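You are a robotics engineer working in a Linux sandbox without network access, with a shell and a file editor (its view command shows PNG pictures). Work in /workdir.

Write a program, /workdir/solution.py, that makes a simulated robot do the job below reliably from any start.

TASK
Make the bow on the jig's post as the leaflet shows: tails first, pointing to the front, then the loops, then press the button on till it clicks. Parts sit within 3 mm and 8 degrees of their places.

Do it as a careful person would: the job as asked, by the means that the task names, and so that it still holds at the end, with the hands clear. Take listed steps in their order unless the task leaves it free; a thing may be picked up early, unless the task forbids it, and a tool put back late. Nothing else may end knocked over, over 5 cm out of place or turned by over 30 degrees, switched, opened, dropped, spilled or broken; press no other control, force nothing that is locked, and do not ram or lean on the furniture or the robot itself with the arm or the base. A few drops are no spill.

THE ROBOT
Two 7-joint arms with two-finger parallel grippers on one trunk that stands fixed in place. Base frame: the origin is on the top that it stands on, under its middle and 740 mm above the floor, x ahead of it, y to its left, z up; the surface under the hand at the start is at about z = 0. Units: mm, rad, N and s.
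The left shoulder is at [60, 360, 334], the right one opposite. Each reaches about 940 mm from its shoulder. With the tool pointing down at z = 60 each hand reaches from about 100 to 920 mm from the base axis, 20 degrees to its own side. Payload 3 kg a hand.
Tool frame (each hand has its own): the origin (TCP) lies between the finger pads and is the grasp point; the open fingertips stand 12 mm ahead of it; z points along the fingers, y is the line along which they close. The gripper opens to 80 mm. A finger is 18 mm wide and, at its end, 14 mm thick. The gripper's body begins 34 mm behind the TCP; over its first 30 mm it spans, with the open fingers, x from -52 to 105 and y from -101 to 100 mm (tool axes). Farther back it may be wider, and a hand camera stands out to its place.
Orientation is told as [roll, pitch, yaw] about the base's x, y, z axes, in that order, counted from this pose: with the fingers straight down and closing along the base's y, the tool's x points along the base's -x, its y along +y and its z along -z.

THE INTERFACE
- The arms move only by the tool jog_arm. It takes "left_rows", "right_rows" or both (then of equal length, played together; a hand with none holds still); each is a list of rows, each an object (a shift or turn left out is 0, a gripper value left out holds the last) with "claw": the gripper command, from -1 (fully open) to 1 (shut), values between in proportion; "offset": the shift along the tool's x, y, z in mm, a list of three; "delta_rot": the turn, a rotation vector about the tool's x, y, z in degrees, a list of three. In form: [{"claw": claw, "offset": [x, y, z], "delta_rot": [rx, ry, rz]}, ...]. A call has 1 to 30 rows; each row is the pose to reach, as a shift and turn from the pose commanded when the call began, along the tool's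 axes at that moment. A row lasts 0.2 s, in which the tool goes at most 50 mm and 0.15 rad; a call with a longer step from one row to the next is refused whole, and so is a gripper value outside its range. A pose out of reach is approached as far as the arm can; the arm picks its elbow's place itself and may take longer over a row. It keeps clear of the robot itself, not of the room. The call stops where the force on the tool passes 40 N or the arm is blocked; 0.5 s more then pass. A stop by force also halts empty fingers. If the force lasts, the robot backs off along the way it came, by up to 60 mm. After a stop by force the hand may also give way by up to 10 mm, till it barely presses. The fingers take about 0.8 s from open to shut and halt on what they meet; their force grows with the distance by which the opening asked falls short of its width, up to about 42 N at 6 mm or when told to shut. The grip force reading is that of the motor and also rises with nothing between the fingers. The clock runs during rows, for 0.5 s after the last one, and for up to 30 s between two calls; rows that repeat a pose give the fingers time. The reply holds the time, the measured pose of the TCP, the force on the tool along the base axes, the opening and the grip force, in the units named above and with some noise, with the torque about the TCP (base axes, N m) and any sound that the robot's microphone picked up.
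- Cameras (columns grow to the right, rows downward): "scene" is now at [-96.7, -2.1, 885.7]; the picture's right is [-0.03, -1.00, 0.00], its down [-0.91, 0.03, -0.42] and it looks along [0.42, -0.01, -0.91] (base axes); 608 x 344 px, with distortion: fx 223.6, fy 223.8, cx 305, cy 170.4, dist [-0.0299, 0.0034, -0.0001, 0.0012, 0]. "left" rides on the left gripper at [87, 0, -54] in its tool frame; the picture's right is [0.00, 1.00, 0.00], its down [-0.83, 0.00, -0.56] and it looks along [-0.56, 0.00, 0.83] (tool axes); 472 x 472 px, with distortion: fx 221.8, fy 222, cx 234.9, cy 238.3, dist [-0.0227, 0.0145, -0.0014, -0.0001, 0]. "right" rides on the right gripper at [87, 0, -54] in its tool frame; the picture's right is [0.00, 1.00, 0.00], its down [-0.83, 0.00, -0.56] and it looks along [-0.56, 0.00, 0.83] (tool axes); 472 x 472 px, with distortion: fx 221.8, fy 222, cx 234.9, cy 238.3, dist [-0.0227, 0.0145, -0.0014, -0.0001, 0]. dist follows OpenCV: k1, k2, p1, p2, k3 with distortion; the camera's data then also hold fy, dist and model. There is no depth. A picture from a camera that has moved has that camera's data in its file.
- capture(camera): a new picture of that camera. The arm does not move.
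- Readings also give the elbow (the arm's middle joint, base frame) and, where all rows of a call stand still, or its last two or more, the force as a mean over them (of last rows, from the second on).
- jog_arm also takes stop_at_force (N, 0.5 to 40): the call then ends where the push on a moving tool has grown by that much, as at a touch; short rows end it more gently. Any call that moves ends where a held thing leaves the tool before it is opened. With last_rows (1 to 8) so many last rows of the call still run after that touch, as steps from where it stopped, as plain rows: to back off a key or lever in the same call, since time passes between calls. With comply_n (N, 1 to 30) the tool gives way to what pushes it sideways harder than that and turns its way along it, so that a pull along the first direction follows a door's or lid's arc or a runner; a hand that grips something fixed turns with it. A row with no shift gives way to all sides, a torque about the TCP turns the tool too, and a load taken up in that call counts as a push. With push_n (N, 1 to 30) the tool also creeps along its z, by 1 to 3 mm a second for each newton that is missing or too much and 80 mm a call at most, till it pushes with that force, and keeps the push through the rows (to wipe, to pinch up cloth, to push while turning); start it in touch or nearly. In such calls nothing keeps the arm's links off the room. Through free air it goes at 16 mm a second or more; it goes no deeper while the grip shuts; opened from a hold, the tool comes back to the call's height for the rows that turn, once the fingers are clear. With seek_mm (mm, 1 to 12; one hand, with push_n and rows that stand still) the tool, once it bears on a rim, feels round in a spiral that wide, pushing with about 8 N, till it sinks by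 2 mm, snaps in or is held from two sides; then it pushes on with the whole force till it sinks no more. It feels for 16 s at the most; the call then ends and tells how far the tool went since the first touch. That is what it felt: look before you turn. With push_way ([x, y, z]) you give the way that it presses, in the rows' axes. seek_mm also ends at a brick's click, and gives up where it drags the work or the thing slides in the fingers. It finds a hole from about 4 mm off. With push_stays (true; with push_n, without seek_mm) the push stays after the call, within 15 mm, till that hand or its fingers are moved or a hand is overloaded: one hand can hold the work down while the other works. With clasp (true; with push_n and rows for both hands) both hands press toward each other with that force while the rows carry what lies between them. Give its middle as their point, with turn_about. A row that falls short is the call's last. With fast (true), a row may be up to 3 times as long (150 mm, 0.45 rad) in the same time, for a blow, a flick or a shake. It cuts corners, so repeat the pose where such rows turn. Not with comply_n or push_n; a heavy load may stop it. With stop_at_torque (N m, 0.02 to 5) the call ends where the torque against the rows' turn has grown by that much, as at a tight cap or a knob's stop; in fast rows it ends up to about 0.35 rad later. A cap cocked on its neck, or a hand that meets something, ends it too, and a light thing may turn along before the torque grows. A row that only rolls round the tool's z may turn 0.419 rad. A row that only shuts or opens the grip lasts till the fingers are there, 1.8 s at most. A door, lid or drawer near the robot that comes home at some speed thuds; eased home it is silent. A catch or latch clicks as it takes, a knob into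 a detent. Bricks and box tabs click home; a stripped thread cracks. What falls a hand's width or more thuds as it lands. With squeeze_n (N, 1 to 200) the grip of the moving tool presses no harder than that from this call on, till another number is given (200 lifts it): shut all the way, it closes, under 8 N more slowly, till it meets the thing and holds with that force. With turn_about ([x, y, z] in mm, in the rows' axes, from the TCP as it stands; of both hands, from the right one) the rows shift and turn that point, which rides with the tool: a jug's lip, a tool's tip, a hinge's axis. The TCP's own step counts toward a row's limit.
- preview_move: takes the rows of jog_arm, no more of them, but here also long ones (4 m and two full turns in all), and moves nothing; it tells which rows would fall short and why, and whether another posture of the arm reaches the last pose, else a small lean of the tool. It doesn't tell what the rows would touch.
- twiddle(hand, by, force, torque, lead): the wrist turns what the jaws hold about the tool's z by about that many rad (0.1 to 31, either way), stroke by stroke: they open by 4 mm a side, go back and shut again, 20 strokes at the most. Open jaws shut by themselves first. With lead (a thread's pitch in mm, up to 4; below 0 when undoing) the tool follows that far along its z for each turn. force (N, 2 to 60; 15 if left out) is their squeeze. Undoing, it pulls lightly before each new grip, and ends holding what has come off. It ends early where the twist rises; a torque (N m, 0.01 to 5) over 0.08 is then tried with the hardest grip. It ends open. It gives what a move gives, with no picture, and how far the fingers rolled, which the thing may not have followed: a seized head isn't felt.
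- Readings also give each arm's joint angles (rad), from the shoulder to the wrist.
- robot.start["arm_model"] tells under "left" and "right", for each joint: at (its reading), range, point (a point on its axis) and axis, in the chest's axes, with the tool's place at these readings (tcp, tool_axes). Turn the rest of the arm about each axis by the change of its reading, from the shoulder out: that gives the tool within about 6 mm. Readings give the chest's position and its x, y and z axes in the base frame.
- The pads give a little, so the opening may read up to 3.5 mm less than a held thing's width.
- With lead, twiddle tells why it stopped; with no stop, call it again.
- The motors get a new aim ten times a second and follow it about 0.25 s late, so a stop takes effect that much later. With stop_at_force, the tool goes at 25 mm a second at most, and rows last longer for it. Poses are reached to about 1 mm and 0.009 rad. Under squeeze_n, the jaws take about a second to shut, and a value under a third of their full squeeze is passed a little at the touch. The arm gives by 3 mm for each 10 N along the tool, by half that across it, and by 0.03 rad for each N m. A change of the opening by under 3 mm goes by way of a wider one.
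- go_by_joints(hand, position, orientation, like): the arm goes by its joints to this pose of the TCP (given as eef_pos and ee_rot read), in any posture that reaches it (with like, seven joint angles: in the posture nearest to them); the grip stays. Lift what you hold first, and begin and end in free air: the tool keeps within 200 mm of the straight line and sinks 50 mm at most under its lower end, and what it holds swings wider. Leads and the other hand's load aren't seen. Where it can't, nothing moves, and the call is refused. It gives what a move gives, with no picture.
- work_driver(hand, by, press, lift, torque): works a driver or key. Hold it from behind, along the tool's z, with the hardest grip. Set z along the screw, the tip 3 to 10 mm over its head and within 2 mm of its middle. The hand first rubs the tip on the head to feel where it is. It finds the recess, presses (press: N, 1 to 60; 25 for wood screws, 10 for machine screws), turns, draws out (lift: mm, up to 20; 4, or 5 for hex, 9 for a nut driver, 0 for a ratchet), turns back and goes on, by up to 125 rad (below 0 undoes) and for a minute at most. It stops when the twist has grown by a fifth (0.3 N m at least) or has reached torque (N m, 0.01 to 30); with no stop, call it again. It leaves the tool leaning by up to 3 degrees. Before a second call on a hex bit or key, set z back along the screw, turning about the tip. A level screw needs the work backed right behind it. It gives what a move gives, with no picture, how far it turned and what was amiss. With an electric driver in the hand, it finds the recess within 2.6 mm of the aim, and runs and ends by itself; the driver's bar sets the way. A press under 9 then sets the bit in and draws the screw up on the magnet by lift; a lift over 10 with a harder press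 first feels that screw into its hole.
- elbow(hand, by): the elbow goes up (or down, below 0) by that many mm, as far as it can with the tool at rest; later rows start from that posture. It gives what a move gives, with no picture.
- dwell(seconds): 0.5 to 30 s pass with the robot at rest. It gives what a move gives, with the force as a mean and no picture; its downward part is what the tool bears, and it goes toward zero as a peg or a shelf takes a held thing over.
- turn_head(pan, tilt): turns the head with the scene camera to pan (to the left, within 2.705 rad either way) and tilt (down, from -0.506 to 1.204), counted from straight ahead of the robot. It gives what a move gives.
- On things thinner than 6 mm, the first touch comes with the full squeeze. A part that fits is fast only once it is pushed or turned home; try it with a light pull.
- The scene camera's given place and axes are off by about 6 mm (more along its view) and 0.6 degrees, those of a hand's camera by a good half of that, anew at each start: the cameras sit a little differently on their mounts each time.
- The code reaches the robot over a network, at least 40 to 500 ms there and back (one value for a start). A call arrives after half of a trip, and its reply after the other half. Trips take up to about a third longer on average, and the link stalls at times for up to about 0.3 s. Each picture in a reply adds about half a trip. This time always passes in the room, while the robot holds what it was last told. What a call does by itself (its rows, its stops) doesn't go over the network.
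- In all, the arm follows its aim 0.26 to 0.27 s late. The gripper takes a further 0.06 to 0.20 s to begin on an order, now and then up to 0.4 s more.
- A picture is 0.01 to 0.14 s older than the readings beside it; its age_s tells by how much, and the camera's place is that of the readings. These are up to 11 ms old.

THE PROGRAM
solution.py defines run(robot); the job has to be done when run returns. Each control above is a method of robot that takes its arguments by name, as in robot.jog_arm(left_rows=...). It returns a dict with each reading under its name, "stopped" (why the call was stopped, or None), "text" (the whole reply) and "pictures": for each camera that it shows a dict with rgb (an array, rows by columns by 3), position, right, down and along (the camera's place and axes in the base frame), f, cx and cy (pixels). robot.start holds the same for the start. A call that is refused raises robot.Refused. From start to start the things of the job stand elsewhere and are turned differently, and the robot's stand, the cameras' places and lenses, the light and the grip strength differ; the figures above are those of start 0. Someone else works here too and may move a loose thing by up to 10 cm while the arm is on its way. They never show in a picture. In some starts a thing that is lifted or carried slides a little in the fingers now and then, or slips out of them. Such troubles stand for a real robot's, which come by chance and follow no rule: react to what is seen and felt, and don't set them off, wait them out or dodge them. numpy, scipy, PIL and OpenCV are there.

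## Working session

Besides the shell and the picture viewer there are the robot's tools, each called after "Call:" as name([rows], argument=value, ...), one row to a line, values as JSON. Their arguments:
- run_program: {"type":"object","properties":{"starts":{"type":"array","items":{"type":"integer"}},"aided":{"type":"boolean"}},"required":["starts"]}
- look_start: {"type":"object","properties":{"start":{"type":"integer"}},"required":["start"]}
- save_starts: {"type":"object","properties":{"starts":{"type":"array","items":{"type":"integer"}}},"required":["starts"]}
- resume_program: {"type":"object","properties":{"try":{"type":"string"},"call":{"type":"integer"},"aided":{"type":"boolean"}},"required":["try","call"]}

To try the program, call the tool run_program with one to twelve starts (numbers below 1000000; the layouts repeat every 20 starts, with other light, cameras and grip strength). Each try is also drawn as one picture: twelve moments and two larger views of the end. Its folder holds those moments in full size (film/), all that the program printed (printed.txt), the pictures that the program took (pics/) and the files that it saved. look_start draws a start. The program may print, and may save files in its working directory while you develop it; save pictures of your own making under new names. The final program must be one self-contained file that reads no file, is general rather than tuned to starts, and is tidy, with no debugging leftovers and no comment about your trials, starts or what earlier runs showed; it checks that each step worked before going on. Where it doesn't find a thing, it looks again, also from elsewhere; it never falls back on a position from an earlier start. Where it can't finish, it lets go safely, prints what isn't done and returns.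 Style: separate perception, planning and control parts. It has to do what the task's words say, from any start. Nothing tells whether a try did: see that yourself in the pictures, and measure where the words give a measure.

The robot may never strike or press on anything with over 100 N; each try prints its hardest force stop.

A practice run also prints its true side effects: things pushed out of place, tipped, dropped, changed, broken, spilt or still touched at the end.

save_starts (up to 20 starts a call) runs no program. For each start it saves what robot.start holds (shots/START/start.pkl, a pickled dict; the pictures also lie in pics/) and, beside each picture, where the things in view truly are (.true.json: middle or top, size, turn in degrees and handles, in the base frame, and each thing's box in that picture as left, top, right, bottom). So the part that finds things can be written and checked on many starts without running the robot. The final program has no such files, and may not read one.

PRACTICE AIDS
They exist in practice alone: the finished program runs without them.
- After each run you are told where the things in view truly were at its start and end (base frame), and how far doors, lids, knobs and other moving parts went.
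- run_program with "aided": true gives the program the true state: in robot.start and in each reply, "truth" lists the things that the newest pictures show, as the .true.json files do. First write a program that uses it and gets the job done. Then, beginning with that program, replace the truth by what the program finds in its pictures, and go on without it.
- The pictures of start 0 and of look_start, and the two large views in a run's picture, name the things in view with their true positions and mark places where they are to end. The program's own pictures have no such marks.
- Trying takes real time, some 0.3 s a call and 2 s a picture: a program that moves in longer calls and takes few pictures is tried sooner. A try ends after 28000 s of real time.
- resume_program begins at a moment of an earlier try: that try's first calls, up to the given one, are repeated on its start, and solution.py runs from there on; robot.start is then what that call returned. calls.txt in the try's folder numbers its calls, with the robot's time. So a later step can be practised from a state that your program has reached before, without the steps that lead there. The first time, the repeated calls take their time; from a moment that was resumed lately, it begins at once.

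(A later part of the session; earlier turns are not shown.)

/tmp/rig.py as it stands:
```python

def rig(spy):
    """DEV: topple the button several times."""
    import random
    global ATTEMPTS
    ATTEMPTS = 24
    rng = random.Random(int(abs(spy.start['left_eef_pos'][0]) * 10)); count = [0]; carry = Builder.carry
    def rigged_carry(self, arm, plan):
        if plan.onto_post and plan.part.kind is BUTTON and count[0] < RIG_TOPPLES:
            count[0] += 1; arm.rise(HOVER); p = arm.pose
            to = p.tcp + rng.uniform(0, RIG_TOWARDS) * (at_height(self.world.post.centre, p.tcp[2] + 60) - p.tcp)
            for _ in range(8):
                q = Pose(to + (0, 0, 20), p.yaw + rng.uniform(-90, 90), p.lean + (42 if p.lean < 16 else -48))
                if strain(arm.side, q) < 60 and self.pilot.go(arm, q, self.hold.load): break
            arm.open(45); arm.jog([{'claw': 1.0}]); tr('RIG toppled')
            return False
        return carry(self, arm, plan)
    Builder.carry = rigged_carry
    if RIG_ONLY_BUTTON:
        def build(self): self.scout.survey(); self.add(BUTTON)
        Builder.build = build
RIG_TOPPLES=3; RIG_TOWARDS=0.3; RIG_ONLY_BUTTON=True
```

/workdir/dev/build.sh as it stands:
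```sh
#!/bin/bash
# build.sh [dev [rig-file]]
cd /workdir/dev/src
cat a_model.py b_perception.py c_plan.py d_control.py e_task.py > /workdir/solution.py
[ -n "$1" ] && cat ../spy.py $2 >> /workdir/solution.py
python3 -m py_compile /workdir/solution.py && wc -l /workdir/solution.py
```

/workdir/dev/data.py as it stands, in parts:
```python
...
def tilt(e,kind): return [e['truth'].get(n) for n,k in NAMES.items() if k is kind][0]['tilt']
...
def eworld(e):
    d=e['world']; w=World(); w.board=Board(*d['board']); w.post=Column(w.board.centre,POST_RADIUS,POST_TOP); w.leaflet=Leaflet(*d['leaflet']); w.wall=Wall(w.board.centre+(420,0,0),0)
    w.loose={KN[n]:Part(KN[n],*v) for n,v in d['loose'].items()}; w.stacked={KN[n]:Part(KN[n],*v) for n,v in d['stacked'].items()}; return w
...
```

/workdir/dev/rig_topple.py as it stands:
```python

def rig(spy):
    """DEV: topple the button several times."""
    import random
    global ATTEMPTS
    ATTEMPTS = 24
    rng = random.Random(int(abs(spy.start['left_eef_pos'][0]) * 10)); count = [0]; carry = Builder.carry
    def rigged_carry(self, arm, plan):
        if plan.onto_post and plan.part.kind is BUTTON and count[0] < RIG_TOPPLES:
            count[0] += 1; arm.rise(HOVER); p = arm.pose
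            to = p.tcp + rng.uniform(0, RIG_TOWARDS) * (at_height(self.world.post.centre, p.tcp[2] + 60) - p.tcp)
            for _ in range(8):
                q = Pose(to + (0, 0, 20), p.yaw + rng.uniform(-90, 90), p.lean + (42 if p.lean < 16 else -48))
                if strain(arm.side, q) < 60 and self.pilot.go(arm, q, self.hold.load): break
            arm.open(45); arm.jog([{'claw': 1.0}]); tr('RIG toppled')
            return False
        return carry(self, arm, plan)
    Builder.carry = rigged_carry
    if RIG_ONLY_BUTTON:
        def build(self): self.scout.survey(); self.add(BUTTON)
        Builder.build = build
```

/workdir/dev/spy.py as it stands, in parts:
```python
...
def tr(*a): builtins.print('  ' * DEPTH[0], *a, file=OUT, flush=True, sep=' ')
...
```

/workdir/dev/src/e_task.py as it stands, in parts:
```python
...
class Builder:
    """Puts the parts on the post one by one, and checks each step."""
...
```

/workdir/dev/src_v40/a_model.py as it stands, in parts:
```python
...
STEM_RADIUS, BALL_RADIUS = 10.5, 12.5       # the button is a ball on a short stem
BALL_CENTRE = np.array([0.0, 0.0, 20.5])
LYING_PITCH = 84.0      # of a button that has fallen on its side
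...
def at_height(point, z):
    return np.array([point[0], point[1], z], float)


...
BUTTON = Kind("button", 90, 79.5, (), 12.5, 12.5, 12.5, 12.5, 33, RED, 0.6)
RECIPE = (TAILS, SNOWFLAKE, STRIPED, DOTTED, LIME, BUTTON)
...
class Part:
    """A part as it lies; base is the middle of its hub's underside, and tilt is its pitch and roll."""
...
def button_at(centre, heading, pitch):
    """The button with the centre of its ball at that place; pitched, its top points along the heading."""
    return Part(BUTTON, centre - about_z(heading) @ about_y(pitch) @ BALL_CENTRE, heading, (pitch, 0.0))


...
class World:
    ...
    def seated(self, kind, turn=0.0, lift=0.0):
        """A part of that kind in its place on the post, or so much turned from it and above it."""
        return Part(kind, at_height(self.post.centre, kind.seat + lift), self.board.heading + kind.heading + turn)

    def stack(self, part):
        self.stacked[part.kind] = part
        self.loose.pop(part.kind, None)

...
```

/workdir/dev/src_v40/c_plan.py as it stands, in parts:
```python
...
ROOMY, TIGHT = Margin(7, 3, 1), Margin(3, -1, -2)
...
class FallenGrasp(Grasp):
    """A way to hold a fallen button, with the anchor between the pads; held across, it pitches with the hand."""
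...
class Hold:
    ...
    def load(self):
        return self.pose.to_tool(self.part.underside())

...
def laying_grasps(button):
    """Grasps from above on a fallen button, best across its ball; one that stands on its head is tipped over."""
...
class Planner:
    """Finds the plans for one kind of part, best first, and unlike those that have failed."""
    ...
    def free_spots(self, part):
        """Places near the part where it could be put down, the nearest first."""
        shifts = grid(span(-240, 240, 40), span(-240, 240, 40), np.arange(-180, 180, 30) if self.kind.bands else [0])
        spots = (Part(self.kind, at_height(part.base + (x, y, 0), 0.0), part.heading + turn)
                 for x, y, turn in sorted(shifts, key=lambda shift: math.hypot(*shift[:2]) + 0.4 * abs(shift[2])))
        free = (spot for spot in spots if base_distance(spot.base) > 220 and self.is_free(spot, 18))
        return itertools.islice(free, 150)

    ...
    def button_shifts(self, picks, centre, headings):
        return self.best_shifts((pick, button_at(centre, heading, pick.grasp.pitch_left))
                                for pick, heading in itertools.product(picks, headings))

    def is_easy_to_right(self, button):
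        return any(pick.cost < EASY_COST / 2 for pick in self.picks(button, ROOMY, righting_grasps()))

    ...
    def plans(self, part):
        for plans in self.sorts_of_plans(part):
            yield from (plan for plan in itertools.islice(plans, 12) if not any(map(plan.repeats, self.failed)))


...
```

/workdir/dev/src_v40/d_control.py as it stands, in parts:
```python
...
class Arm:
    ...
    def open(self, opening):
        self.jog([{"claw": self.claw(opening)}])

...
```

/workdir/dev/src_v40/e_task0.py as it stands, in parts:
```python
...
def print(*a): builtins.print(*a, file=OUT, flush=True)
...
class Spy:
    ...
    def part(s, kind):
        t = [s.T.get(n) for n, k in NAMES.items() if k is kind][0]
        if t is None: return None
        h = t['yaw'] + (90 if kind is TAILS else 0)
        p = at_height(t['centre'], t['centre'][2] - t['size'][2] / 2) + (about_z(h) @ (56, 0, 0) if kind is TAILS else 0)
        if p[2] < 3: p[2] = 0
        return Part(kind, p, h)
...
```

Call:
run_program(starts=[140,147,153,156,158,169], aided=true)

```text
start 140: the program ran to its end; ended at 97 s after 57 calls; force stops 0; side effects: none; picture: runs/043_start140/film.png
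truly, at the start (base frame, mm): banded ribbon tails middle [434.0, 306.0, 6.0], turned -113.0 degrees; snowflake ribbon loops middle [197.0, 267.0, 15.0], turned -112.0 degrees; red striped ribbon loops middle [174.0, -207.0, 15.0], turned -62.0 degrees; dotted ribbon loops middle [303.0, -236.0, 15.0], turned -85.0 degrees; small lime ribbon loops middle [467.0, -249.0, 20.0], turned -118.0 degrees; red bow button middle [489.0, -362.0, 17.0], turned -75.0 degrees; bow leaflet middle [643.0, 34.0, 133.0], turned -89.0 degrees
truly, at the end (base frame, mm): banded ribbon tails middle [434.0, 306.0, 6.0], turned -113.0 degrees; snowflake ribbon loops middle [197.0, 267.0, 15.0], turned -112.0 degrees; red striped ribbon loops middle [174.0, -207.0, 15.0], turned -62.0 degrees; dotted ribbon loops middle [303.0, -236.0, 15.0], turned -85.0 degrees; small lime ribbon loops middle [467.0, -249.0, 20.0], turned -121.0 degrees; red bow button middle [663.0, -196.0, 13.0], turned 23.0 degrees
Stopped: no hand can take the button.
Not done: the tails: not on the post; the snowflake loops: not on the post; the striped loops: not on the post; the dotted loops: not on the post; the lime loops: not on the post; the button: not on the post.
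true turns [-23, -52, 58, -85, -31] calls 57 recover

start 147: the program ran to its end; ended at 711 s after 400 calls; force stops 0; side effects: none; picture: runs/043_start147/film.png
truly, at the start (base frame, mm): banded ribbon tails middle [435.0, 380.0, 6.0], turned -90.0 degrees; snowflake ribbon loops middle [243.0, 405.0, 15.0], turned -87.0 degrees; red striped ribbon loops middle [135.0, -134.0, 15.0], turned 92.0 degrees; dotted ribbon loops middle [266.0, -193.0, 15.0], turned -102.0 degrees; small lime ribbon loops middle [516.0, -157.0, 20.0], turned -23.0 degrees; red bow button middle [456.0, -240.0, 17.0], turned -83.0 degrees; bow leaflet middle [616.0, 150.0, 133.0], turned -90.0 degrees; green bow back middle [360.0, 120.0, 51.0], turned -90.0 degrees
truly, at the end (base frame, mm): banded ribbon tails middle [435.0, 380.0, 6.0], turned -90.0 degrees; snowflake ribbon loops middle [243.0, 405.0, 15.0], turned -87.0 degrees; red striped ribbon loops middle [135.0, -134.0, 15.0], turned 92.0 degrees; dotted ribbon loops middle [266.0, -193.0, 15.0], turned -102.0 degrees; small lime ribbon loops middle [516.0, -156.0, 20.0], turned -34.0 degrees; red bow button middle [360.0, 120.0, 96.0], turned 74.0 degrees
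Not done: the tails: not on the post; the snowflake loops: not on the post; the striped loops: not on the post; the dotted loops: not on the post; the lime loops: not on the post.
true turns [0, -27, 32, 78, 56] calls 400 recover find_again find_again find_again slip recover find_again recover find_again recover find_again find_again untwist

start 153: the program ran to its end; ended at 83 s after 52 calls; force stops 0; side effects: none; picture: runs/043_start153/film.png
truly, at the start (base frame, mm): banded ribbon tails middle [437.0, 629.0, 6.0], turned -103.0 degrees; red striped ribbon loops middle [195.0, 42.0, 15.0], turned -67.0 degrees; dotted ribbon loops middle [335.0, 33.0, 15.0], turned -90.0 degrees; small lime ribbon loops middle [469.0, 73.0, 20.0], turned -79.0 degrees; red bow button middle [445.0, -92.0, 17.0], turned 139.0 degrees; bow leaflet middle [652.0, 357.0, 133.0], turned -94.0 degrees; green bow back middle [360.0, 320.0, 51.0], turned -90.0 degrees
truly, at the end (base frame, mm): banded ribbon tails middle [437.0, 629.0, 6.0], turned -103.0 degrees; red striped ribbon loops middle [195.0, 42.0, 15.0], turned -67.0 degrees; dotted ribbon loops middle [335.0, 33.0, 15.0], turned -90.0 degrees; small lime ribbon loops middle [469.0, 73.0, 20.0], turned -79.0 degrees; red bow button middle [457.0, -41.0, 17.0], turned -143.0 degrees
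Stopped: no hand can take the button.
Not done: the tails: not on the post; the snowflake loops: not on the post; the striped loops: not on the post; the dotted loops: not on the post; the lime loops: not on the post; the button: not on the post.
true turns [-13, -68, 53, -90, 11] calls 52 recover

start 156: the program ran to its end; ended at 107 s after 56 calls; force stops 0; side effects: none; picture: runs/043_start156/film.png
truly, at the start (base frame, mm): banded ribbon tails middle [501.0, 53.0, 6.0], turned -177.0 degrees; snowflake ribbon loops middle [181.0, -79.0, 15.0], turned 69.0 degrees; red striped ribbon loops middle [205.0, -599.0, 15.0], turned -101.0 degrees; dotted ribbon loops middle [327.0, -557.0, 15.0], turned -106.0 degrees; small lime ribbon loops middle [438.0, -517.0, 20.0], turned -78.0 degrees; red bow button middle [509.0, -652.0, 17.0], turned -21.0 degrees; green bow back middle [360.0, -280.0, 51.0], turned -90.0 degrees; bow leaflet middle [602.0, -328.0, 133.0], turned -91.0 degrees
truly, at the end (base frame, mm): banded ribbon tails middle [501.0, 53.0, 6.0], turned -177.0 degrees; snowflake ribbon loops middle [181.0, -79.0, 15.0], turned 69.0 degrees; red striped ribbon loops middle [205.0, -599.0, 15.0], turned -101.0 degrees; dotted ribbon loops middle [327.0, -557.0, 15.0], turned -106.0 degrees; small lime ribbon loops middle [438.0, -517.0, 20.0], turned -78.0 degrees; red bow button middle [510.0, -500.0, 13.0], turned -10.0 degrees
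Stopped: no hand can take the button.
Not done: the tails: not on the post; the snowflake loops: not on the post; the striped loops: not on the post; the dotted loops: not on the post; the lime loops: not on the post; the button: not on the post.
true turns [-87, -51, 19, 74, 12] calls 56 STOP !go recover

start 158: the program ran to its end; ended at 679 s after 381 calls; force stops 0; side effects: none; picture: runs/043_start158/film.png
truly, at the start (base frame, mm): banded ribbon tails middle [457.0, 572.0, 6.0], turned -96.0 degrees; snowflake ribbon loops middle [183.0, 553.0, 15.0], turned -120.0 degrees; red striped ribbon loops middle [194.0, 65.0, 15.0], turned -97.0 degrees; dotted ribbon loops middle [311.0, 51.0, 15.0], turned -104.0 degrees; small lime ribbon loops middle [448.0, 85.0, 20.0], turned -95.0 degrees; red bow button middle [574.0, -39.0, 17.0], turned -122.0 degrees; bow leaflet middle [633.0, 245.0, 133.0], turned -86.0 degrees; green bow back middle [360.0, 320.0, 51.0], turned -90.0 degrees
truly, at the end (base frame, mm): banded ribbon tails middle [457.0, 572.0, 6.0], turned -96.0 degrees; red striped ribbon loops middle [194.0, 65.0, 15.0], turned -97.0 degrees; dotted ribbon loops middle [311.0, 51.0, 15.0], turned -104.0 degrees; small lime ribbon loops middle [448.0, 88.0, 20.0], turned -96.0 degrees; red bow button middle [360.0, 320.0, 96.0], turned -98.0 degrees
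Not done: the tails: not on the post; the snowflake loops: not on the post; the striped loops: not on the post; the dotted loops: not on the post; the lime loops: not on the post.
true turns [-6, -60, 23, 76, -6] calls 381 recover find_again find_again recover find_again recover find_again find_again seek !thread recover put_back recover

start 169: the program ran to its end; ended at 271 s after 150 calls; force stops 0; side effects: none; picture: runs/043_start169/film.png
truly, at the start (base frame, mm): banded ribbon tails middle [444.0, 309.0, 6.0], turned -87.0 degrees; snowflake ribbon loops middle [256.0, 319.0, 15.0], turned -111.0 degrees; red striped ribbon loops middle [256.0, -233.0, 15.0], turned -106.0 degrees; dotted ribbon loops middle [375.0, -307.0, 15.0], turned -91.0 degrees; small lime ribbon loops middle [457.0, -231.0, 20.0], turned -110.0 degrees; red bow button middle [546.0, -275.0, 17.0], turned -9.0 degrees; bow leaflet middle [634.0, -16.0, 133.0], turned -88.0 degrees; green bow back middle [360.0, 20.0, 51.0], turned -90.0 degrees
truly, at the end (base frame, mm): banded ribbon tails middle [444.0, 309.0, 6.0], turned -87.0 degrees; snowflake ribbon loops middle [256.0, 319.0, 15.0], turned -111.0 degrees; red striped ribbon loops middle [256.0, -233.0, 15.0], turned -106.0 degrees; dotted ribbon loops middle [375.0, -307.0, 15.0], turned -91.0 degrees; small lime ribbon loops middle [453.0, -229.0, 20.0], turned -133.0 degrees; red bow button middle [422.0, -297.0, 13.0], turned -88.0 degrees
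Stopped: no hand can take the button.
Not done: the tails: not on the post; the snowflake loops: not on the post; the striped loops: not on the post; the dotted loops: not on the post; the lime loops: not on the post; the button: not on the post.
true turns [3, -51, 14, 89, -43] calls 150 recover !take find_again find_again recover
```

```bash
cd /workdir; for s in 140 153 156 169; do echo == $s; grep -v "^ *pic" runs/043_start$s/trace.txt | tail -9 | cut -c1-200; done
```

```text
== 140
         > inspect(butt [ 486.4 -369.     0. ]) call 37
           = find_resting(butt [ 486.4 -369.     0. ]) -> butt[ 659.1 -182.1   10.4] h288 t[84.  0.] ERR[-3.9 13.9 10.4 -0. ] tilt90 cpu 16
         < inspect -> butt[ 659.1 -182.1   10.4] h288 t[84.  0.] ERR[-3.9 13.9 10.4 -0. ] tilt90 cpu 16
         > inspect(butt [ 659.1 -182.1    0. ]) call 45
           = find_resting(butt [ 659.1 -182.1    0. ]) -> None cpu 13
       < find_again -> butt[ 659.1 -182.1   10.4] h288 t[84.  0.] ERR[-3.9 13.9 10.4 -0. ] tilt90 cpu 29
   > approach(butt[ 659.1 -182.1   10.4] h288 t[84.  0.]) call 52
 > withdraw() call 52
 true turns [-23, -52, 58, -85, -31] calls 57 recover
== 153
   > approach(butt[457.8 -40.5   0. ] h0) call 45
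     > hover(Plan(right 0/-15 w24 post butt[359.8 319.9  79.5] h90 c13)) call 45
     < hover -> True 
     > recheck(right butt[457.8 -40.5   0. ] h0) call 49
       = find_parts([butt]) -> {} 
     < recheck -> butt[457.8 -41.5  33. ] h0 t[180.   0.] ERR[ 0.8 -0.5 33.   0. ] tilt180 
   > approach(butt[457.8 -41.5  33. ] h0 t[180.   0.]) call 50
 > withdraw() call 50
 true turns [-13, -68, 53, -90, 11] calls 52 recover
== 156
         > inspect(butt [ 469.6 -580.3    0. ]) call 42
           = find_resting(butt [ 469.6 -580.3    0. ]) -> butt[ 222.9 -532.2   10.4] h300 t[84.  0.] ERR[-287.1  -32.2   10.4   -0. ] tilt90 cpu 12
         < inspect -> butt[ 222.9 -532.2   10.4] h300 t[84.  0.] ERR[-287.1  -32.2   10.4   -0. ] tilt90 cpu 12
         > inspect(butt [ 222.9 -532.2    0. ]) call 48
           = find_resting(butt [ 222.9 -532.2    0. ]) -> None cpu 11
       < find_again -> butt[ 222.9 -532.2   10.4] h300 t[84.  0.] ERR[-287.1  -32.2   10.4   -0. ] tilt90 cpu 40
   > approach(butt[ 222.9 -532.2   10.4] h300 t[84.  0.]) call 54
 > withdraw() call 54
 true turns [-87, -51, 19, 74, 12] calls 56 STOP !go recover
== 169
       < find_again -> butt[ 406.5 -296.6   10.4] h0 t[84.  0.] ERR[-15.5   0.4  10.4   0. ] tilt90 cpu 17
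   > approach(butt[ 406.5 -296.6   10.4] h0 t[84.  0.]) call 143
     > hover(Plan(right 70/-28.72969203935618 w29.5 SHIFT butt[ 432.1 -322.2   10.4] h315 t[84.  0.] c61)) call 143
     < hover -> True 
     > recheck(right butt[ 406.5 -296.6   10.4] h0 t[84.  0.]) call 147
     < recheck -> butt[ 405.  -296.5   10.4] h-3 t[84.  0.] ERR[-17.    0.5  10.4   0. ] tilt90 
   > approach(butt[ 405.  -296.5   10.4] h-3 t[84.  0.]) call 148
 > withdraw() call 148
 true turns [3, -51, 14, 89, -43] calls 150 recover !take find_again find_again recover
```

```bash
cd /workdir; cat > /tmp/u1.py <<'EOF'
exec(open('/workdir/dev/data.py').read())
L=pickle.load(open('/workdir/runs/043_start153/log.pkl','rb')); w=eworld(L[-1])
b=button_at(np.array([457.8,-41.5,12.5]),0,180); w.loose[BUTTON]=b
for only in (0,1):
    if only:
        for k in RECIPE[:5]: w.stack(w.seated(k))
    P=Planner(w,BUTTON); t=time.time()
    picks=P.picks(b,TIGHT,laying_grasps(b)); print(len(picks),[(round(p.cost),p.side,p.grasp.twist,round(p.grasp.lean),p.part.heading) for p in picks[:6]], len(w.first_places))
    spots=list(P.free_spots(b)); print(len(spots))
    for spot in spots[:3]:
        c=at_height(spot.base,BALL_RADIUS); hs=[way for way in range(0,360,45) if P.is_easy_to_right(button_at(c,way,LYING_PITCH))]; print(c,hs,[(p.side,round(p.cost),p.grasp.twist,round(p.grasp.lean)) for p in P.button_shifts(picks,c,hs)])
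    pl=next(P.plans(b),None); print(pl and (pl.side,pl.cost,pl.goal.base), time.time()-t)
EOF
timeout 500 python3 /tmp/u1.py; grep -v "^ *pic" runs/043_start153/trace.txt | tail -22 | head -14 | cut -c1-200
```

```text
40 [(0, 'right', 0, -160, 120), (0, 'right', 0, -180, 90), (0, 'right', 0, -160, 105), (0, 'right', 0, -180, 75), (0, 'right', 0, -160, 135), (0, 'right', 0, -160, 90)] 0
39
[457.8 -41.5  12.5] [0, 315] []
[417.8 -41.5  12.5] [0, 315] []
[457.8 -81.5  12.5] [0, 45, 315] []
None 6.221636533737183
40 [(0, 'right', 0, -160, 120), (0, 'right', 0, -180, 90), (0, 'right', 0, -145, 135), (0, 'right', 0, -160, 105), (0, 'right', 0, -180, 75), (0, 'right', 0, -145, 120)] 0
74
[457.8 -41.5  12.5] [0, 45, 90, 135, 315] [('right', 3, 0, -145), ('right', 3, 0, -145)]
[417.8 -41.5  12.5] [0, 45, 90, 135, 315] [('right', 3, 0, -145), ('right', 3, 0, -145)]
[457.8 -81.5  12.5] [0, 45, 90, 135, 315] [('right', 3, 0, -145), ('right', 3, 0, -145)]
('right', 3.164704858916876, array([470.94, -54.64,  21.16])) 0.9395077228546143
   < lower_to -> True 
   > take(right Plan(right 0/-15 w24 post butt[359.8 319.9  79.5] h90 c14)) call 27
     = measure_part(butt[445.5 -92.4   0. ] h120) -> None 
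   < take -> True 
   RIG toppled
   > recover(right butt) call 34
     > find_dropped(butt [436.8 -92.5  83.6]) call 37
       > find_again(butt [436.8 -92.5  83.6]) call 37
         > inspect(butt [436.8 -92.5   0. ]) call 37
           = find_resting(butt [436.8 -92.5   0. ]) -> butt[457.8 -40.5   0. ] h0 ERR[0.8 0.5 0.  0. ] tilt180 cpu 10
         < inspect -> butt[457.8 -40.5   0. ] h0 ERR[0.8 0.5 0.  0. ] tilt180 cpu 10
       < find_again -> butt[457.8 -40.5   0. ] h0 ERR[0.8 0.5 0.  0. ] tilt180 cpu 10
   > straighten() call 45
   > approach(butt[457.8 -40.5   0. ] h0) call 45
```

```bash
cd /workdir; (cat dev/rig_topple.py; cat <<'EOF'
RIG_TOPPLES=2; RIG_TOWARDS=0.25; RIG_ONLY_BUTTON=False
_rg = righting_grasps; FLIPPED = [False]
def righting_grasps():
    if FLIPPED[0]: return _rg()
    return [FallenGrasp(t, l, tuple(BALL_CENTRE), 25, 0, pitch_left=179.9) for t, l in ((0, -120), (0, -128), (180, 140), (180, 146))]
_pd = Builder.put_down
def _pd2(self, arm, goal):
    if goal.kind is BUTTON and goal.tilt[0] > 170: FLIPPED[0] = True; tr('RIG flipped')
    return _pd(self, arm, goal)
Builder.put_down = _pd2
EOF
) > /tmp/rig.py; dev/build.sh dev /tmp/rig.py
```

```text
2272 /workdir/solution.py
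```

Call:
run_program(starts=[153,156,169,164,168], aided=true)

```text
start 153: the program ran to its end; ended at 255 s after 190 calls; force stops 0; side effects: none; picture: runs/044_start153/film.png
truly, at the start (base frame, mm): banded ribbon tails middle [437.0, 629.0, 6.0], turned -103.0 degrees; red striped ribbon loops middle [195.0, 42.0, 15.0], turned -67.0 degrees; dotted ribbon loops middle [335.0, 33.0, 15.0], turned -90.0 degrees; small lime ribbon loops middle [469.0, 73.0, 20.0], turned -79.0 degrees; red bow button middle [445.0, -92.0, 17.0], turned 139.0 degrees; bow leaflet middle [652.0, 357.0, 133.0], turned -94.0 degrees; green bow back middle [360.0, 320.0, 51.0], turned -90.0 degrees
truly, at the end (base frame, mm): banded ribbon tails middle [305.0, 320.0, 25.0], turned -89.0 degrees; snowflake ribbon loops middle [359.0, 320.0, 46.0], turned 121.0 degrees; red striped ribbon loops middle [360.0, 320.0, 58.0], turned 61.0 degrees; dotted ribbon loops middle [360.0, 320.0, 70.0], turned 1.0 degrees; small lime ribbon loops middle [359.0, 320.0, 87.0], turned -89.0 degrees; red bow button middle [577.0, -30.0, 13.0], turned -75.0 degrees
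Stopped: no hand can take the button.
Not done: the button: not on the post.
true turns [1, 1, 1, 1, 1] calls 190 recover

start 156: the program ran to its end; ended at 412 s after 265 calls; force stops 0; side effects: none; picture: runs/044_start156/film.png
truly, at the start (base frame, mm): banded ribbon tails middle [501.0, 53.0, 6.0], turned -177.0 degrees; snowflake ribbon loops middle [181.0, -79.0, 15.0], turned 69.0 degrees; red striped ribbon loops middle [205.0, -599.0, 15.0], turned -101.0 degrees; dotted ribbon loops middle [327.0, -557.0, 15.0], turned -106.0 degrees; small lime ribbon loops middle [438.0, -517.0, 20.0], turned -78.0 degrees; red bow button middle [509.0, -652.0, 17.0], turned -21.0 degrees; green bow back middle [360.0, -280.0, 51.0], turned -90.0 degrees; bow leaflet middle [602.0, -328.0, 133.0], turned -91.0 degrees
truly, at the end (base frame, mm): banded ribbon tails middle [304.0, -281.0, 25.0], turned -90.0 degrees; snowflake ribbon loops middle [359.0, -281.0, 46.0], turned -61.0 degrees; red striped ribbon loops middle [359.0, -280.0, 58.0], turned 60.0 degrees; dotted ribbon loops middle [360.0, -280.0, 70.0], turned 0.0 degrees; small lime ribbon loops middle [360.0, -280.0, 87.0], turned 89.0 degrees; red bow button middle [350.0, -482.0, 13.0], turned 57.0 degrees
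Stopped: no hand can take the button.
Not done: the button: not on the post.
true turns [0, -1, 0, 0, -1] calls 265 slip recover STOP !go STOP !go recover

start 169: the program ran to its end; ended at 313 s after 190 calls; force stops 0; side effects: none; picture: runs/044_start169/film.png
truly, at the start (base frame, mm): banded ribbon tails middle [444.0, 309.0, 6.0], turned -87.0 degrees; snowflake ribbon loops middle [256.0, 319.0, 15.0], turned -111.0 degrees; red striped ribbon loops middle [256.0, -233.0, 15.0], turned -106.0 degrees; dotted ribbon loops middle [375.0, -307.0, 15.0], turned -91.0 degrees; small lime ribbon loops middle [457.0, -231.0, 20.0], turned -110.0 degrees; red bow button middle [546.0, -275.0, 17.0], turned -9.0 degrees; bow leaflet middle [634.0, -16.0, 133.0], turned -88.0 degrees; green bow back middle [360.0, 20.0, 51.0], turned -90.0 degrees
truly, at the end (base frame, mm): banded ribbon tails middle [305.0, 19.0, 25.0], turned -90.0 degrees; snowflake ribbon loops middle [360.0, 19.0, 46.0], turned 121.0 degrees; red striped ribbon loops middle [360.0, 19.0, 58.0], turned -119.0 degrees; dotted ribbon loops middle [359.0, 19.0, 70.0], turned 1.0 degrees; small lime ribbon loops middle [360.0, 20.0, 87.0], turned -90.0 degrees; red bow button middle [497.0, -266.0, 17.0], turned 137.0 degrees
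Stopped: no hand can take the button.
Not done: the button: not on the post.
true turns [0, 1, 1, 1, 0] calls 190 untwist STOP seek recover

start 164: the program ran to its end; ended at 315 s after 198 calls; force stops 0; side effects: none; picture: runs/044_start164/film.png
truly, at the start (base frame, mm): banded ribbon tails middle [480.0, 415.0, 6.0], turned -97.0 degrees; snowflake ribbon loops middle [252.0, 423.0, 15.0], turned 89.0 degrees; red striped ribbon loops middle [154.0, -74.0, 15.0], turned -111.0 degrees; dotted ribbon loops middle [346.0, -196.0, 15.0], turned -94.0 degrees; small lime ribbon loops middle [443.0, -132.0, 20.0], turned -79.0 degrees; red bow button middle [463.0, -243.0, 17.0], turned -106.0 degrees; bow leaflet middle [602.0, 74.0, 133.0], turned -87.0 degrees; green bow back middle [360.0, 120.0, 51.0], turned -90.0 degrees
truly, at the end (base frame, mm): banded ribbon tails middle [305.0, 120.0, 25.0], turned -90.0 degrees; snowflake ribbon loops middle [360.0, 119.0, 46.0], turned -58.0 degrees; red striped ribbon loops middle [360.0, 120.0, 58.0], turned -120.0 degrees; dotted ribbon loops middle [360.0, 119.0, 70.0], turned 180.0 degrees; small lime ribbon loops middle [360.0, 119.0, 87.0], turned -90.0 degrees; red bow button middle [401.0, -86.0, 13.0], turned -58.0 degrees
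Stopped: no hand can take the button.
Not done: the button: not on the post.
true turns [0, 2, 0, 0, 0] calls 198 STOP !go recover

start 168: the program ran to its end; ended at 254 s after 195 calls; force stops 0; side effects: none; picture: runs/044_start168/film.png
truly, at the start (base frame, mm): banded ribbon tails middle [451.0, 266.0, 6.0], turned -112.0 degrees; snowflake ribbon loops middle [257.0, 307.0, 15.0], turned 98.0 degrees; red striped ribbon loops middle [217.0, -300.0, 15.0], turned -69.0 degrees; dotted ribbon loops middle [354.0, -309.0, 15.0], turned -88.0 degrees; small lime ribbon loops middle [433.0, -291.0, 20.0], turned -81.0 degrees; red bow button middle [513.0, -283.0, 17.0], turned -28.0 degrees; bow leaflet middle [660.0, -50.0, 133.0], turned -90.0 degrees; green bow back middle [360.0, -30.0, 51.0], turned -90.0 degrees
truly, at the end (base frame, mm): banded ribbon tails middle [304.0, -30.0, 25.0], turned -90.0 degrees; snowflake ribbon loops middle [359.0, -30.0, 46.0], turned 120.0 degrees; red striped ribbon loops middle [359.0, -30.0, 58.0], turned -120.0 degrees; dotted ribbon loops middle [359.0, -30.0, 70.0], turned 180.0 degrees; small lime ribbon loops middle [359.0, -30.0, 87.0], turned -91.0 degrees; red bow button middle [509.0, -264.0, 13.0], turned 62.0 degrees
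Stopped: no hand can take the button.
Not done: the button: not on the post.
true turns [0, 0, 0, 0, -1] calls 195 recover
```

```bash
cd /workdir; for s in 153 169 164 168; do echo == $s; grep -v "^ *pic" runs/044_start$s/trace.txt | tail -7 | cut -c1-170; done; grep -A2 STOP runs/044_start164/trace.txt runs/044_start156/trace.txt | cut -c1-220
```

```text
== 153
         > inspect(butt [592.1 -25.7   0. ]) call 176
           = find_resting(butt [592.1 -25.7   0. ]) -> butt[593.  -24.9  10.4] h198 t[84.  0.] ERR[16.   5.1 10.4 -0. ] tilt90 cpu 9
         < inspect -> butt[593.  -24.9  10.4] h198 t[84.  0.] ERR[16.   5.1 10.4 -0. ] tilt90 cpu 10
       < find_again -> butt[593.  -24.9  10.4] h198 t[84.  0.] ERR[16.   5.1 10.4 -0. ] tilt90 cpu 19
   > approach(butt[593.  -24.9  10.4] h198 t[84.  0.]) call 186
 > withdraw() call 186
 true turns [1, 1, 1, 1, 1] calls 190 recover
== 169
         > inspect(butt [ 560.4 -280.1    0. ]) call 177
           = find_resting(butt [ 560.4 -280.1    0. ]) -> butt[ 512.6 -264.6   15.8] h180 t[81.  0.] ERR[15.6  1.4 15.8  0. ] tilt158 cpu 8
         < inspect -> butt[ 512.6 -264.6   15.8] h180 t[81.  0.] ERR[15.6  1.4 15.8  0. ] tilt158 cpu 8
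       < find_again -> butt[ 512.6 -264.6   15.8] h180 t[81.  0.] ERR[15.6  1.4 15.8  0. ] tilt158 cpu 8
   > approach(butt[ 512.6 -264.6   15.8] h180 t[81.  0.]) call 186
 > withdraw() call 186
 true turns [0, 1, 1, 1, 0] calls 190 untwist STOP seek recover
== 164
         > inspect(butt [414.6 -79.9   0. ]) call 184
           = find_resting(butt [414.6 -79.9   0. ]) -> butt[414.7 -78.8  10.4] h213 t[84.  0.] ERR[13.7  7.2 10.4 -0. ] tilt84 cpu 10
         < inspect -> butt[414.7 -78.8  10.4] h213 t[84.  0.] ERR[13.7  7.2 10.4 -0. ] tilt84 cpu 10
       < find_again -> butt[414.7 -78.8  10.4] h213 t[84.  0.] ERR[13.7  7.2 10.4 -0. ] tilt84 cpu 20
   > approach(butt[414.7 -78.8  10.4] h213 t[84.  0.]) call 194
 > withdraw() call 194
 true turns [0, 2, 0, 0, 0] calls 198 STOP !go recover
== 168
         > inspect(butt [ 517.1 -276.4    0. ]) call 183
           = find_resting(butt [ 517.1 -276.4    0. ]) -> butt[ 524.1 -273.    10.4] h147 t[84.  0.] ERR[15.1 -9.  10.4  0. ] tilt82 cpu 9
         < inspect -> butt[ 524.1 -273.    10.4] h147 t[84.  0.] ERR[15.1 -9.  10.4  0. ] tilt82 cpu 9
       < find_again -> butt[ 524.1 -273.    10.4] h147 t[84.  0.] ERR[15.1 -9.  10.4  0. ] tilt82 cpu 9
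   > approach(butt[ 524.1 -273.    10.4] h147 t[84.  0.]) call 191
 > withdraw() call 191
 true turns [0, 0, 0, 0, -1] calls 195 recover
runs/044_start164/trace.txt:   STOP 169 stopped in row 15 (right hand): the arm was blocked; the commanded pose is now the measured one
runs/044_start164/trace.txt-   = go(right Pose[ 446. -181.  111.   19.   57.    0.]) -> False 
runs/044_start164/trace.txt-      at Pose[ 444. -179.  154.   20.   57.    0.] [0.501, 0.524, -0.099, 1.878, 0.091, 1.74, 0.01]
--
runs/044_start164/trace.txt: true turns [0, 2, 0, 0, 0] calls 198 STOP !go recover
--
runs/044_start156/trace.txt:     STOP 48 stopped in row 10 (left hand): the held thing left the tool; the commanded pose is now the measured one
runs/044_start156/trace.txt-     ['heard: thud']
runs/044_start156/trace.txt-     = go(left Pose[ 364. -278.  117.   22.   40.    0.]) -> False 
--
runs/044_start156/trace.txt:   STOP 242 stopped in row 15 (right hand): the arm was blocked (forearm on something outside); the commanded pose is now the measured one
runs/044_start156/trace.txt-   = go(right Pose[ 488. -604.  109.   10.   57.    0.]) -> False 
runs/044_start156/trace.txt-      at Pose[ 494. -604.  157.    9.   57.   -0.] [-0.155, 0.637, -0.208, 1.705, -0.333, 1.703, -0.429]
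runs/044_start156/trace.txt:   STOP 244 stopped in row 11 (right hand): the arm was blocked; the commanded pose is now the measured one
runs/044_start156/trace.txt-   = go(right Pose[ 488. -604.  109.   46.   57.    0.]) -> False 
runs/044_start156/trace.txt-      at Pose[ 490. -604.  156.   46.   57.    0.] [-0.08, 0.433, -0.162, 2.068, -0.764, 1.365, -0.588]
--
runs/044_start156/trace.txt: true turns [0, -1, 0, 0, -1] calls 265 slip recover STOP !go STOP !go recover
```

```bash
cd /workdir; cat > /tmp/u2.py <<'EOF'
exec(open('/workdir/dev/data.py').read())
real=righting_grasps
for s,b in ((153,Part(BUTTON,np.array([593,-24.9,10.4]),198,(84.,0))),(169,Part(BUTTON,np.array([512.6,-264.6,15.8]),180,(81.,0))),(164,Part(BUTTON,np.array([414.7,-78.8,10.4]),213,(84.,0))),(168,Part(BUTTON,np.array([524.1,-273,10.4]),147,(84.,0))),(156,button_at(np.array([350,-482,12.5]),327,84.))):
    L=pickle.load(open(f'/workdir/runs/044_start{s}/log.pkl','rb')); w=eworld(L[-1]); w.loose[BUTTON]=b
    out=[]
    for name,g in (('real',real),('rig',lambda:[FallenGrasp(t, l, tuple(BALL_CENTRE), 25, 0, pitch_left=179.9) for t, l in ((0, -120), (0, -128), (180, 140), (180, 146))]),('rig2',lambda:[FallenGrasp(t, l, tuple(BALL_CENTRE), 25, 0, pitch_left=168) for t, l in ((0, -116), (180, 136))])):
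        righting_grasps=g; t=time.time(); pl=next(Planner(w,BUTTON).plans(b),None)
        out.append((name,pl and (pl.side,round(pl.cost),round(pl.goal.tilt[0])),round(time.time()-t)))
    print(s,out,flush=True)
EOF
timeout 500 python3 /tmp/u2.py; grep -n "sorts_of_plans" -A5 dev/src/c_plan.py | head -8
```

```text
153 [('real', ('right', 45, 14), 0), ('rig', None, 4), ('rig2', ('right', 4, 84), 0)]
169 [('real', ('right', 51, 14), 0), ('rig', None, 2), ('rig2', ('right', 10, 81), 0)]
164 [('real', ('left', 39, 7), 0), ('rig', None, 3), ('rig2', ('right', 4, 84), 0)]
168 [('real', ('right', 50, 14), 0), ('rig', None, 2), ('rig2', ('right', 23, 84), 0)]
156 [('real', ('right', 7, 0), 0), ('rig', None, 1), ('rig2', ('right', 29, 84), 0)]
410:    def sorts_of_plans(self, part):
411-        """Straight to the post if that is easy, else by way of a better place; never straight if it lies askew."""
412-        if part.is_toppled:
413-            yield from (self.righting_plans(part), self.laying_plans(part))
414-            return
415-        for margin in (ROOMY, TIGHT) if part.on_table else (TIGHT,):
--
425:        for plans in self.sorts_of_plans(part):
```

```bash
cd /workdir; sed -i 's/pitch_left=179.9) for t, l in ((0, -120), (0, -128), (180, 140), (180, 146))/pitch_left=168) for t, l in ((0, -116), (180, 136))/; s/goal.tilt\[0\] > 170/goal.tilt[0] > 160/' /tmp/rig.py; sed -i 's/if strain(arm.side, q) < 60 and/if strain(arm.side, q) < 60 and arm_fits(self.world, arm.side, q) and/' /tmp/rig.py; cp /tmp/rig.py dev/rig_flip.py; dev/build.sh dev /tmp/rig.py
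```

```text
2272 /workdir/solution.py
```

Call:
run_program(starts=[153,156,169,164,168], aided=true)

```text
start 153: the program ran to its end; ended at 567 s after 373 calls; force stops 0; side effects: none; picture: runs/045_start153/film.png
truly, at the start (base frame, mm): banded ribbon tails middle [437.0, 629.0, 6.0], turned -103.0 degrees; red striped ribbon loops middle [195.0, 42.0, 15.0], turned -67.0 degrees; dotted ribbon loops middle [335.0, 33.0, 15.0], turned -90.0 degrees; small lime ribbon loops middle [469.0, 73.0, 20.0], turned -79.0 degrees; red bow button middle [445.0, -92.0, 17.0], turned 139.0 degrees; bow leaflet middle [652.0, 357.0, 133.0], turned -94.0 degrees; green bow back middle [360.0, 320.0, 51.0], turned -90.0 degrees
truly, at the end (base frame, mm): banded ribbon tails middle [305.0, 320.0, 25.0], turned -90.0 degrees; snowflake ribbon loops middle [361.0, 320.0, 46.0], turned 120.0 degrees; red striped ribbon loops middle [361.0, 320.0, 58.0], turned 60.0 degrees; dotted ribbon loops middle [361.0, 320.0, 70.0], turned 0.0 degrees; small lime ribbon loops middle [360.0, 320.0, 87.0], turned -90.0 degrees; red bow button middle [360.0, 320.0, 96.0], turned 74.0 degrees
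The bow is made.
true turns [0, 0, 0, 0, 0] calls 373 recover find_again find_again STOP !go find_again recover find_again

start 156: the program ran to its end; ended at 596 s after 352 calls; force stops 0; side effects: none; picture: runs/045_start156/film.png
truly, at the start (base frame, mm): banded ribbon tails middle [501.0, 53.0, 6.0], turned -177.0 degrees; snowflake ribbon loops middle [181.0, -79.0, 15.0], turned 69.0 degrees; red striped ribbon loops middle [205.0, -599.0, 15.0], turned -101.0 degrees; dotted ribbon loops middle [327.0, -557.0, 15.0], turned -106.0 degrees; small lime ribbon loops middle [438.0, -517.0, 20.0], turned -78.0 degrees; red bow button middle [509.0, -652.0, 17.0], turned -21.0 degrees; green bow back middle [360.0, -280.0, 51.0], turned -90.0 degrees; bow leaflet middle [602.0, -328.0, 133.0], turned -91.0 degrees
truly, at the end (base frame, mm): banded ribbon tails middle [304.0, -281.0, 25.0], turned -90.0 degrees; snowflake ribbon loops middle [360.0, -281.0, 46.0], turned -60.0 degrees; red striped ribbon loops middle [360.0, -280.0, 58.0], turned 60.0 degrees; dotted ribbon loops middle [360.0, -280.0, 70.0], turned 0.0 degrees; small lime ribbon loops middle [360.0, -280.0, 87.0], turned 90.0 degrees; red bow button middle [360.0, -280.0, 96.0], turned -150.0 degrees
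The bow is made.
true turns [0, 0, 0, 0, 0] calls 352 recover recover find_again find_again find_again find_again untwist

start 169: the program ran to its end; ended at 706 s after 402 calls; force stops 0; side effects: none; picture: runs/045_start169/film.png
truly, at the start (base frame, mm): banded ribbon tails middle [444.0, 309.0, 6.0], turned -87.0 degrees; snowflake ribbon loops middle [256.0, 319.0, 15.0], turned -111.0 degrees; red striped ribbon loops middle [256.0, -233.0, 15.0], turned -106.0 degrees; dotted ribbon loops middle [375.0, -307.0, 15.0], turned -91.0 degrees; small lime ribbon loops middle [457.0, -231.0, 20.0], turned -110.0 degrees; red bow button middle [546.0, -275.0, 17.0], turned -9.0 degrees; bow leaflet middle [634.0, -16.0, 133.0], turned -88.0 degrees; green bow back middle [360.0, 20.0, 51.0], turned -90.0 degrees
truly, at the end (base frame, mm): banded ribbon tails middle [305.0, 20.0, 25.0], turned -90.0 degrees; snowflake ribbon loops middle [359.0, 20.0, 46.0], turned 120.0 degrees; red striped ribbon loops middle [360.0, 20.0, 58.0], turned -120.0 degrees; dotted ribbon loops middle [359.0, 20.0, 70.0], turned 1.0 degrees; small lime ribbon loops middle [359.0, 20.0, 87.0], turned -90.0 degrees; red bow button middle [360.0, 20.0, 96.0], turned 143.0 degrees
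The bow is made.
true turns [0, 0, 0, 1, 0] calls 402 untwist recover find_again find_again find_again recover find_again STOP seek

start 164: the program ran to its end; ended at 930 s after 694 calls; force stops 0; side effects: none; picture: runs/045_start164/film.png
truly, at the start (base frame, mm): banded ribbon tails middle [480.0, 415.0, 6.0], turned -97.0 degrees; snowflake ribbon loops middle [252.0, 423.0, 15.0], turned 89.0 degrees; red striped ribbon loops middle [154.0, -74.0, 15.0], turned -111.0 degrees; dotted ribbon loops middle [346.0, -196.0, 15.0], turned -94.0 degrees; small lime ribbon loops middle [443.0, -132.0, 20.0], turned -79.0 degrees; red bow button middle [463.0, -243.0, 17.0], turned -106.0 degrees; bow leaflet middle [602.0, 74.0, 133.0], turned -87.0 degrees; green bow back middle [360.0, 120.0, 51.0], turned -90.0 degrees
truly, at the end (base frame, mm): banded ribbon tails middle [305.0, 119.0, 25.0], turned -90.0 degrees; snowflake ribbon loops middle [360.0, 119.0, 46.0], turned -60.0 degrees; red striped ribbon loops middle [360.0, 119.0, 58.0], turned -120.0 degrees; dotted ribbon loops middle [361.0, 120.0, 70.0], turned 179.0 degrees; small lime ribbon loops middle [360.0, 120.0, 87.0], turned -90.0 degrees; red bow button middle [360.0, 120.0, 96.0], turned 3.0 degrees
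The bow is made.
true turns [0, 0, 0, -1, 0] calls 694 recover !take find_again find_again find_again !go !go !go !go !go !go !go !go !go !go !go !go !go !go !go !go !go !go !go !go find_again find_again recover find_again find_again

start 168: the program ran to its end; ended at 889 s after 555 calls; force stops 0; side effects: none; picture: runs/045_start168/film.png
truly, at the start (base frame, mm): banded ribbon tails middle [451.0, 266.0, 6.0], turned -112.0 degrees; snowflake ribbon loops middle [257.0, 307.0, 15.0], turned 98.0 degrees; red striped ribbon loops middle [217.0, -300.0, 15.0], turned -69.0 degrees; dotted ribbon loops middle [354.0, -309.0, 15.0], turned -88.0 degrees; small lime ribbon loops middle [433.0, -291.0, 20.0], turned -81.0 degrees; red bow button middle [513.0, -283.0, 17.0], turned -28.0 degrees; bow leaflet middle [660.0, -50.0, 133.0], turned -90.0 degrees; green bow back middle [360.0, -30.0, 51.0], turned -90.0 degrees
truly, at the end (base frame, mm): banded ribbon tails middle [306.0, -35.0, 25.0], turned -85.0 degrees; snowflake ribbon loops middle [360.0, -29.0, 46.0], turned 124.0 degrees; red striped ribbon loops middle [360.0, -29.0, 58.0], turned -117.0 degrees; dotted ribbon loops middle [360.0, -29.0, 70.0], turned -178.0 degrees; small lime ribbon loops middle [360.0, -29.0, 87.0], turned -90.0 degrees; red bow button middle [360.0, -30.0, 96.0], turned -161.0 degrees
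The bow is made.
true turns [5, 4, 3, 2, 0] calls 555 recover find_again find_again find_again find_again recover seek STOP seek !thread put_back seek STOP seek !thread put_back find_again find_again
```

```bash
cd /workdir; awk '/> add\(butt/,0' runs/045_start168/trace.txt | grep -E "RIG|< inspect|< recheck|< approach|thread|feel_down.* 3.5|force \[|put_back|measure_part|heard" | grep -v "measure_part(\(lime\|dott\|stri\|snow\|tail\)" | cut -c1-175 | tail -42
```

```text
         < inspect -> butt[ 546.9 -182.7    0. ] h0 ERR[1.9 1.3 0.  0. ] tilt158 cpu 8
     < recheck -> butt[ 545.6 -181.6    0. ] h0 ERR[0.6 2.4 0.  0. ] tilt158 
   < approach -> Plan(left 180/30 w24 post butt[360.2 -29.4  79.5] h90 c29) 
     = measure_part(butt[ 545.6 -181.5   -0. ] h15) -> butt[ 544.1 -180.9   -0. ] h15 ERR[ 1.1  1.1 -0.   0. ] tilt161 
     > thread(left Pose[360. -29. 105. -90.  30.   1.] Plan(left 180/30 w24 post butt[360.2 -29.4  79.5] h90 c29)) call 367
       = feel_down(left Pose[360. -29. 105. -90.  30.   1.] 3.5 3) -> 10.8 
          force [0.3, -0.3, 0.5] off [-0.1 -0.5 10.8] [0.915, 0.405, 0.094, 2.087, -0.351, 1.126, -0.339] stopped in row 4 (left hand): the force on the tool changed 
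          force [-0.9, 0.5, 2.3] off [ 0.  -1.3 10.6] [0.915, 0.408, 0.096, 2.082, -0.351, 1.127, -0.339] stopped in row 4 (left hand): the force on the tool changed 
          force [0.1, -1.2, 3.2] off [ 0.4 -1.4 10.6] [0.897, 0.41, 0.106, 2.08, -0.354, 1.126, -0.339] stopped in row 4 (left hand): the force on the tool changed 
     < thread -> False 
   > put_back(left butt[ 545.6 -181.6    0. ] h15) call 373
     < recheck -> butt[ 542.3 -181.    33. ] h0 t[180.   0.] ERR[-1.7  0.  33.   0. ] tilt158 
     < recheck -> butt[ 534.8 -193.    10.4] h54 t[84.  0.] ERR[ -9.2 -12.   10.4   0. ] tilt158 
     < recheck -> butt[ 541.8 -181.    33. ] h0 t[180.   0.] ERR[-2.2  0.  33.   0. ] tilt158 
     < recheck -> butt[ 537.5 -194.1   10.4] h63 t[84.  0.] ERR[ -6.5 -13.1  10.4   0. ] tilt158 
     < recheck -> butt[ 542.8 -181.5   33. ] h0 t[180.   0.] ERR[-1.2 -0.5 33.   0. ] tilt158 
     < recheck -> butt[ 546.8 -180.     0. ] h0 ERR[2.8 1.  0.  0. ] tilt158 
     < recheck -> butt[ 545.8 -180.1    0. ] h0 ERR[1.8 0.9 0.  0. ] tilt158 
   < approach -> Plan(right 0/30 w24 post butt[360.2 -29.4  79.5] h90 c38) 
     = measure_part(butt[ 545.8 -180.2   -0. ] h165) -> butt[ 546. -179.   -0.] h165 ERR[ 1.  1. -0. -0.] tilt160 
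     > thread(right Pose[360. -28. 105.  90.  30.  -0.] Plan(right 0/30 w24 post butt[360.2 -29.4  79.5] h90 c38)) call 438
       = feel_down(right Pose[360. -28. 105.  90.  30.  -0.] 3.5 3) -> 11.5 
          force [-0.2, 0.2, 1.1] off [ 0.2  0.4 11.5] [0.745, 0.305, 0.194, 2.255, -0.41, 1.066, -0.337] stopped in row 4 (right hand): the force on the tool changed
          force [0.5, 0.4, 3.8] off [ 0.5  0.5 11.3] [0.745, 0.307, 0.195, 2.253, -0.412, 1.068, -0.339] stopped in row 4 (right hand): the force on the tool changed
          force [-0.2, 0.6, 3.1] off [ 0.5  1.  11.4] [0.735, 0.298, 0.201, 2.267, -0.422, 1.054, -0.328] stopped in row 4 (right hand): the force on the tool changed
     < thread -> False 
   > put_back(right butt[ 545.8 -180.1    0. ] h165) call 444
     < recheck -> butt[ 544.3 -178.2   33. ] h0 t[180.   0.] ERR[-1.7  0.8 33.   0. ] tilt158 
     < recheck -> butt[ 549.3 -178.7   33. ] h0 t[180.   0.] ERR[ 3.3  0.3 33.   0. ] tilt158 
   < approach -> Plan(right 0/-145.0 w25.0 SHIFT butt[ 464.3 -236.7   21.2] h90 t[115.   0.] c50) 
     < inspect -> butt[ 469.8 -248.1   10.4] h90 t[84.  0.] ERR[  0.8 -16.1  10.4  -0. ] tilt85 cpu 7
     < recheck -> butt[ 469.3 -248.6   10.4] h90 t[84.  0.] ERR[  0.3 -16.6  10.4  -0. ] tilt85 
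   < approach -> Plan(right 0/-46 w25.0 SHIFT butt[ 472.2 -252.4    0.6] h120 t[14.  0.] c18) 
     < inspect -> butt[ 475.7 -255.9    0. ] h0 ERR[0.7 0.1 0.  0. ] tilt0 cpu 7
     < recheck -> butt[ 475.1 -256.1    0. ] h0 ERR[ 0.1 -0.1  0.   0. ] tilt0 
   < approach -> Plan(right 0/15 w24 post butt[360.2 -29.4  79.5] h90 c1) 
     = measure_part(butt[ 474.7 -256.1    0. ] h90) -> butt[ 475.4 -256.8    0. ] h90 ERR[ 0.4 -0.8  0.  -0. ] tilt0 
     > thread(right Pose[360. -28. 104.  90.  15.   1.] Plan(right 0/15 w24 post butt[360.2 -29.4  79.5] h90 c1)) call 545
       = feel_down(right Pose[360. -28. 104.  90.  15.   1.] 3.5 3) -> 1.4 
     < thread -> True 
       ['heard: snap']
 true turns [5, 4, 3, 2, 0] calls 555 recover find_again find_again find_again find_again recover seek STOP seek !thread put_back seek STOP seek !thread put_back find_again fi
```

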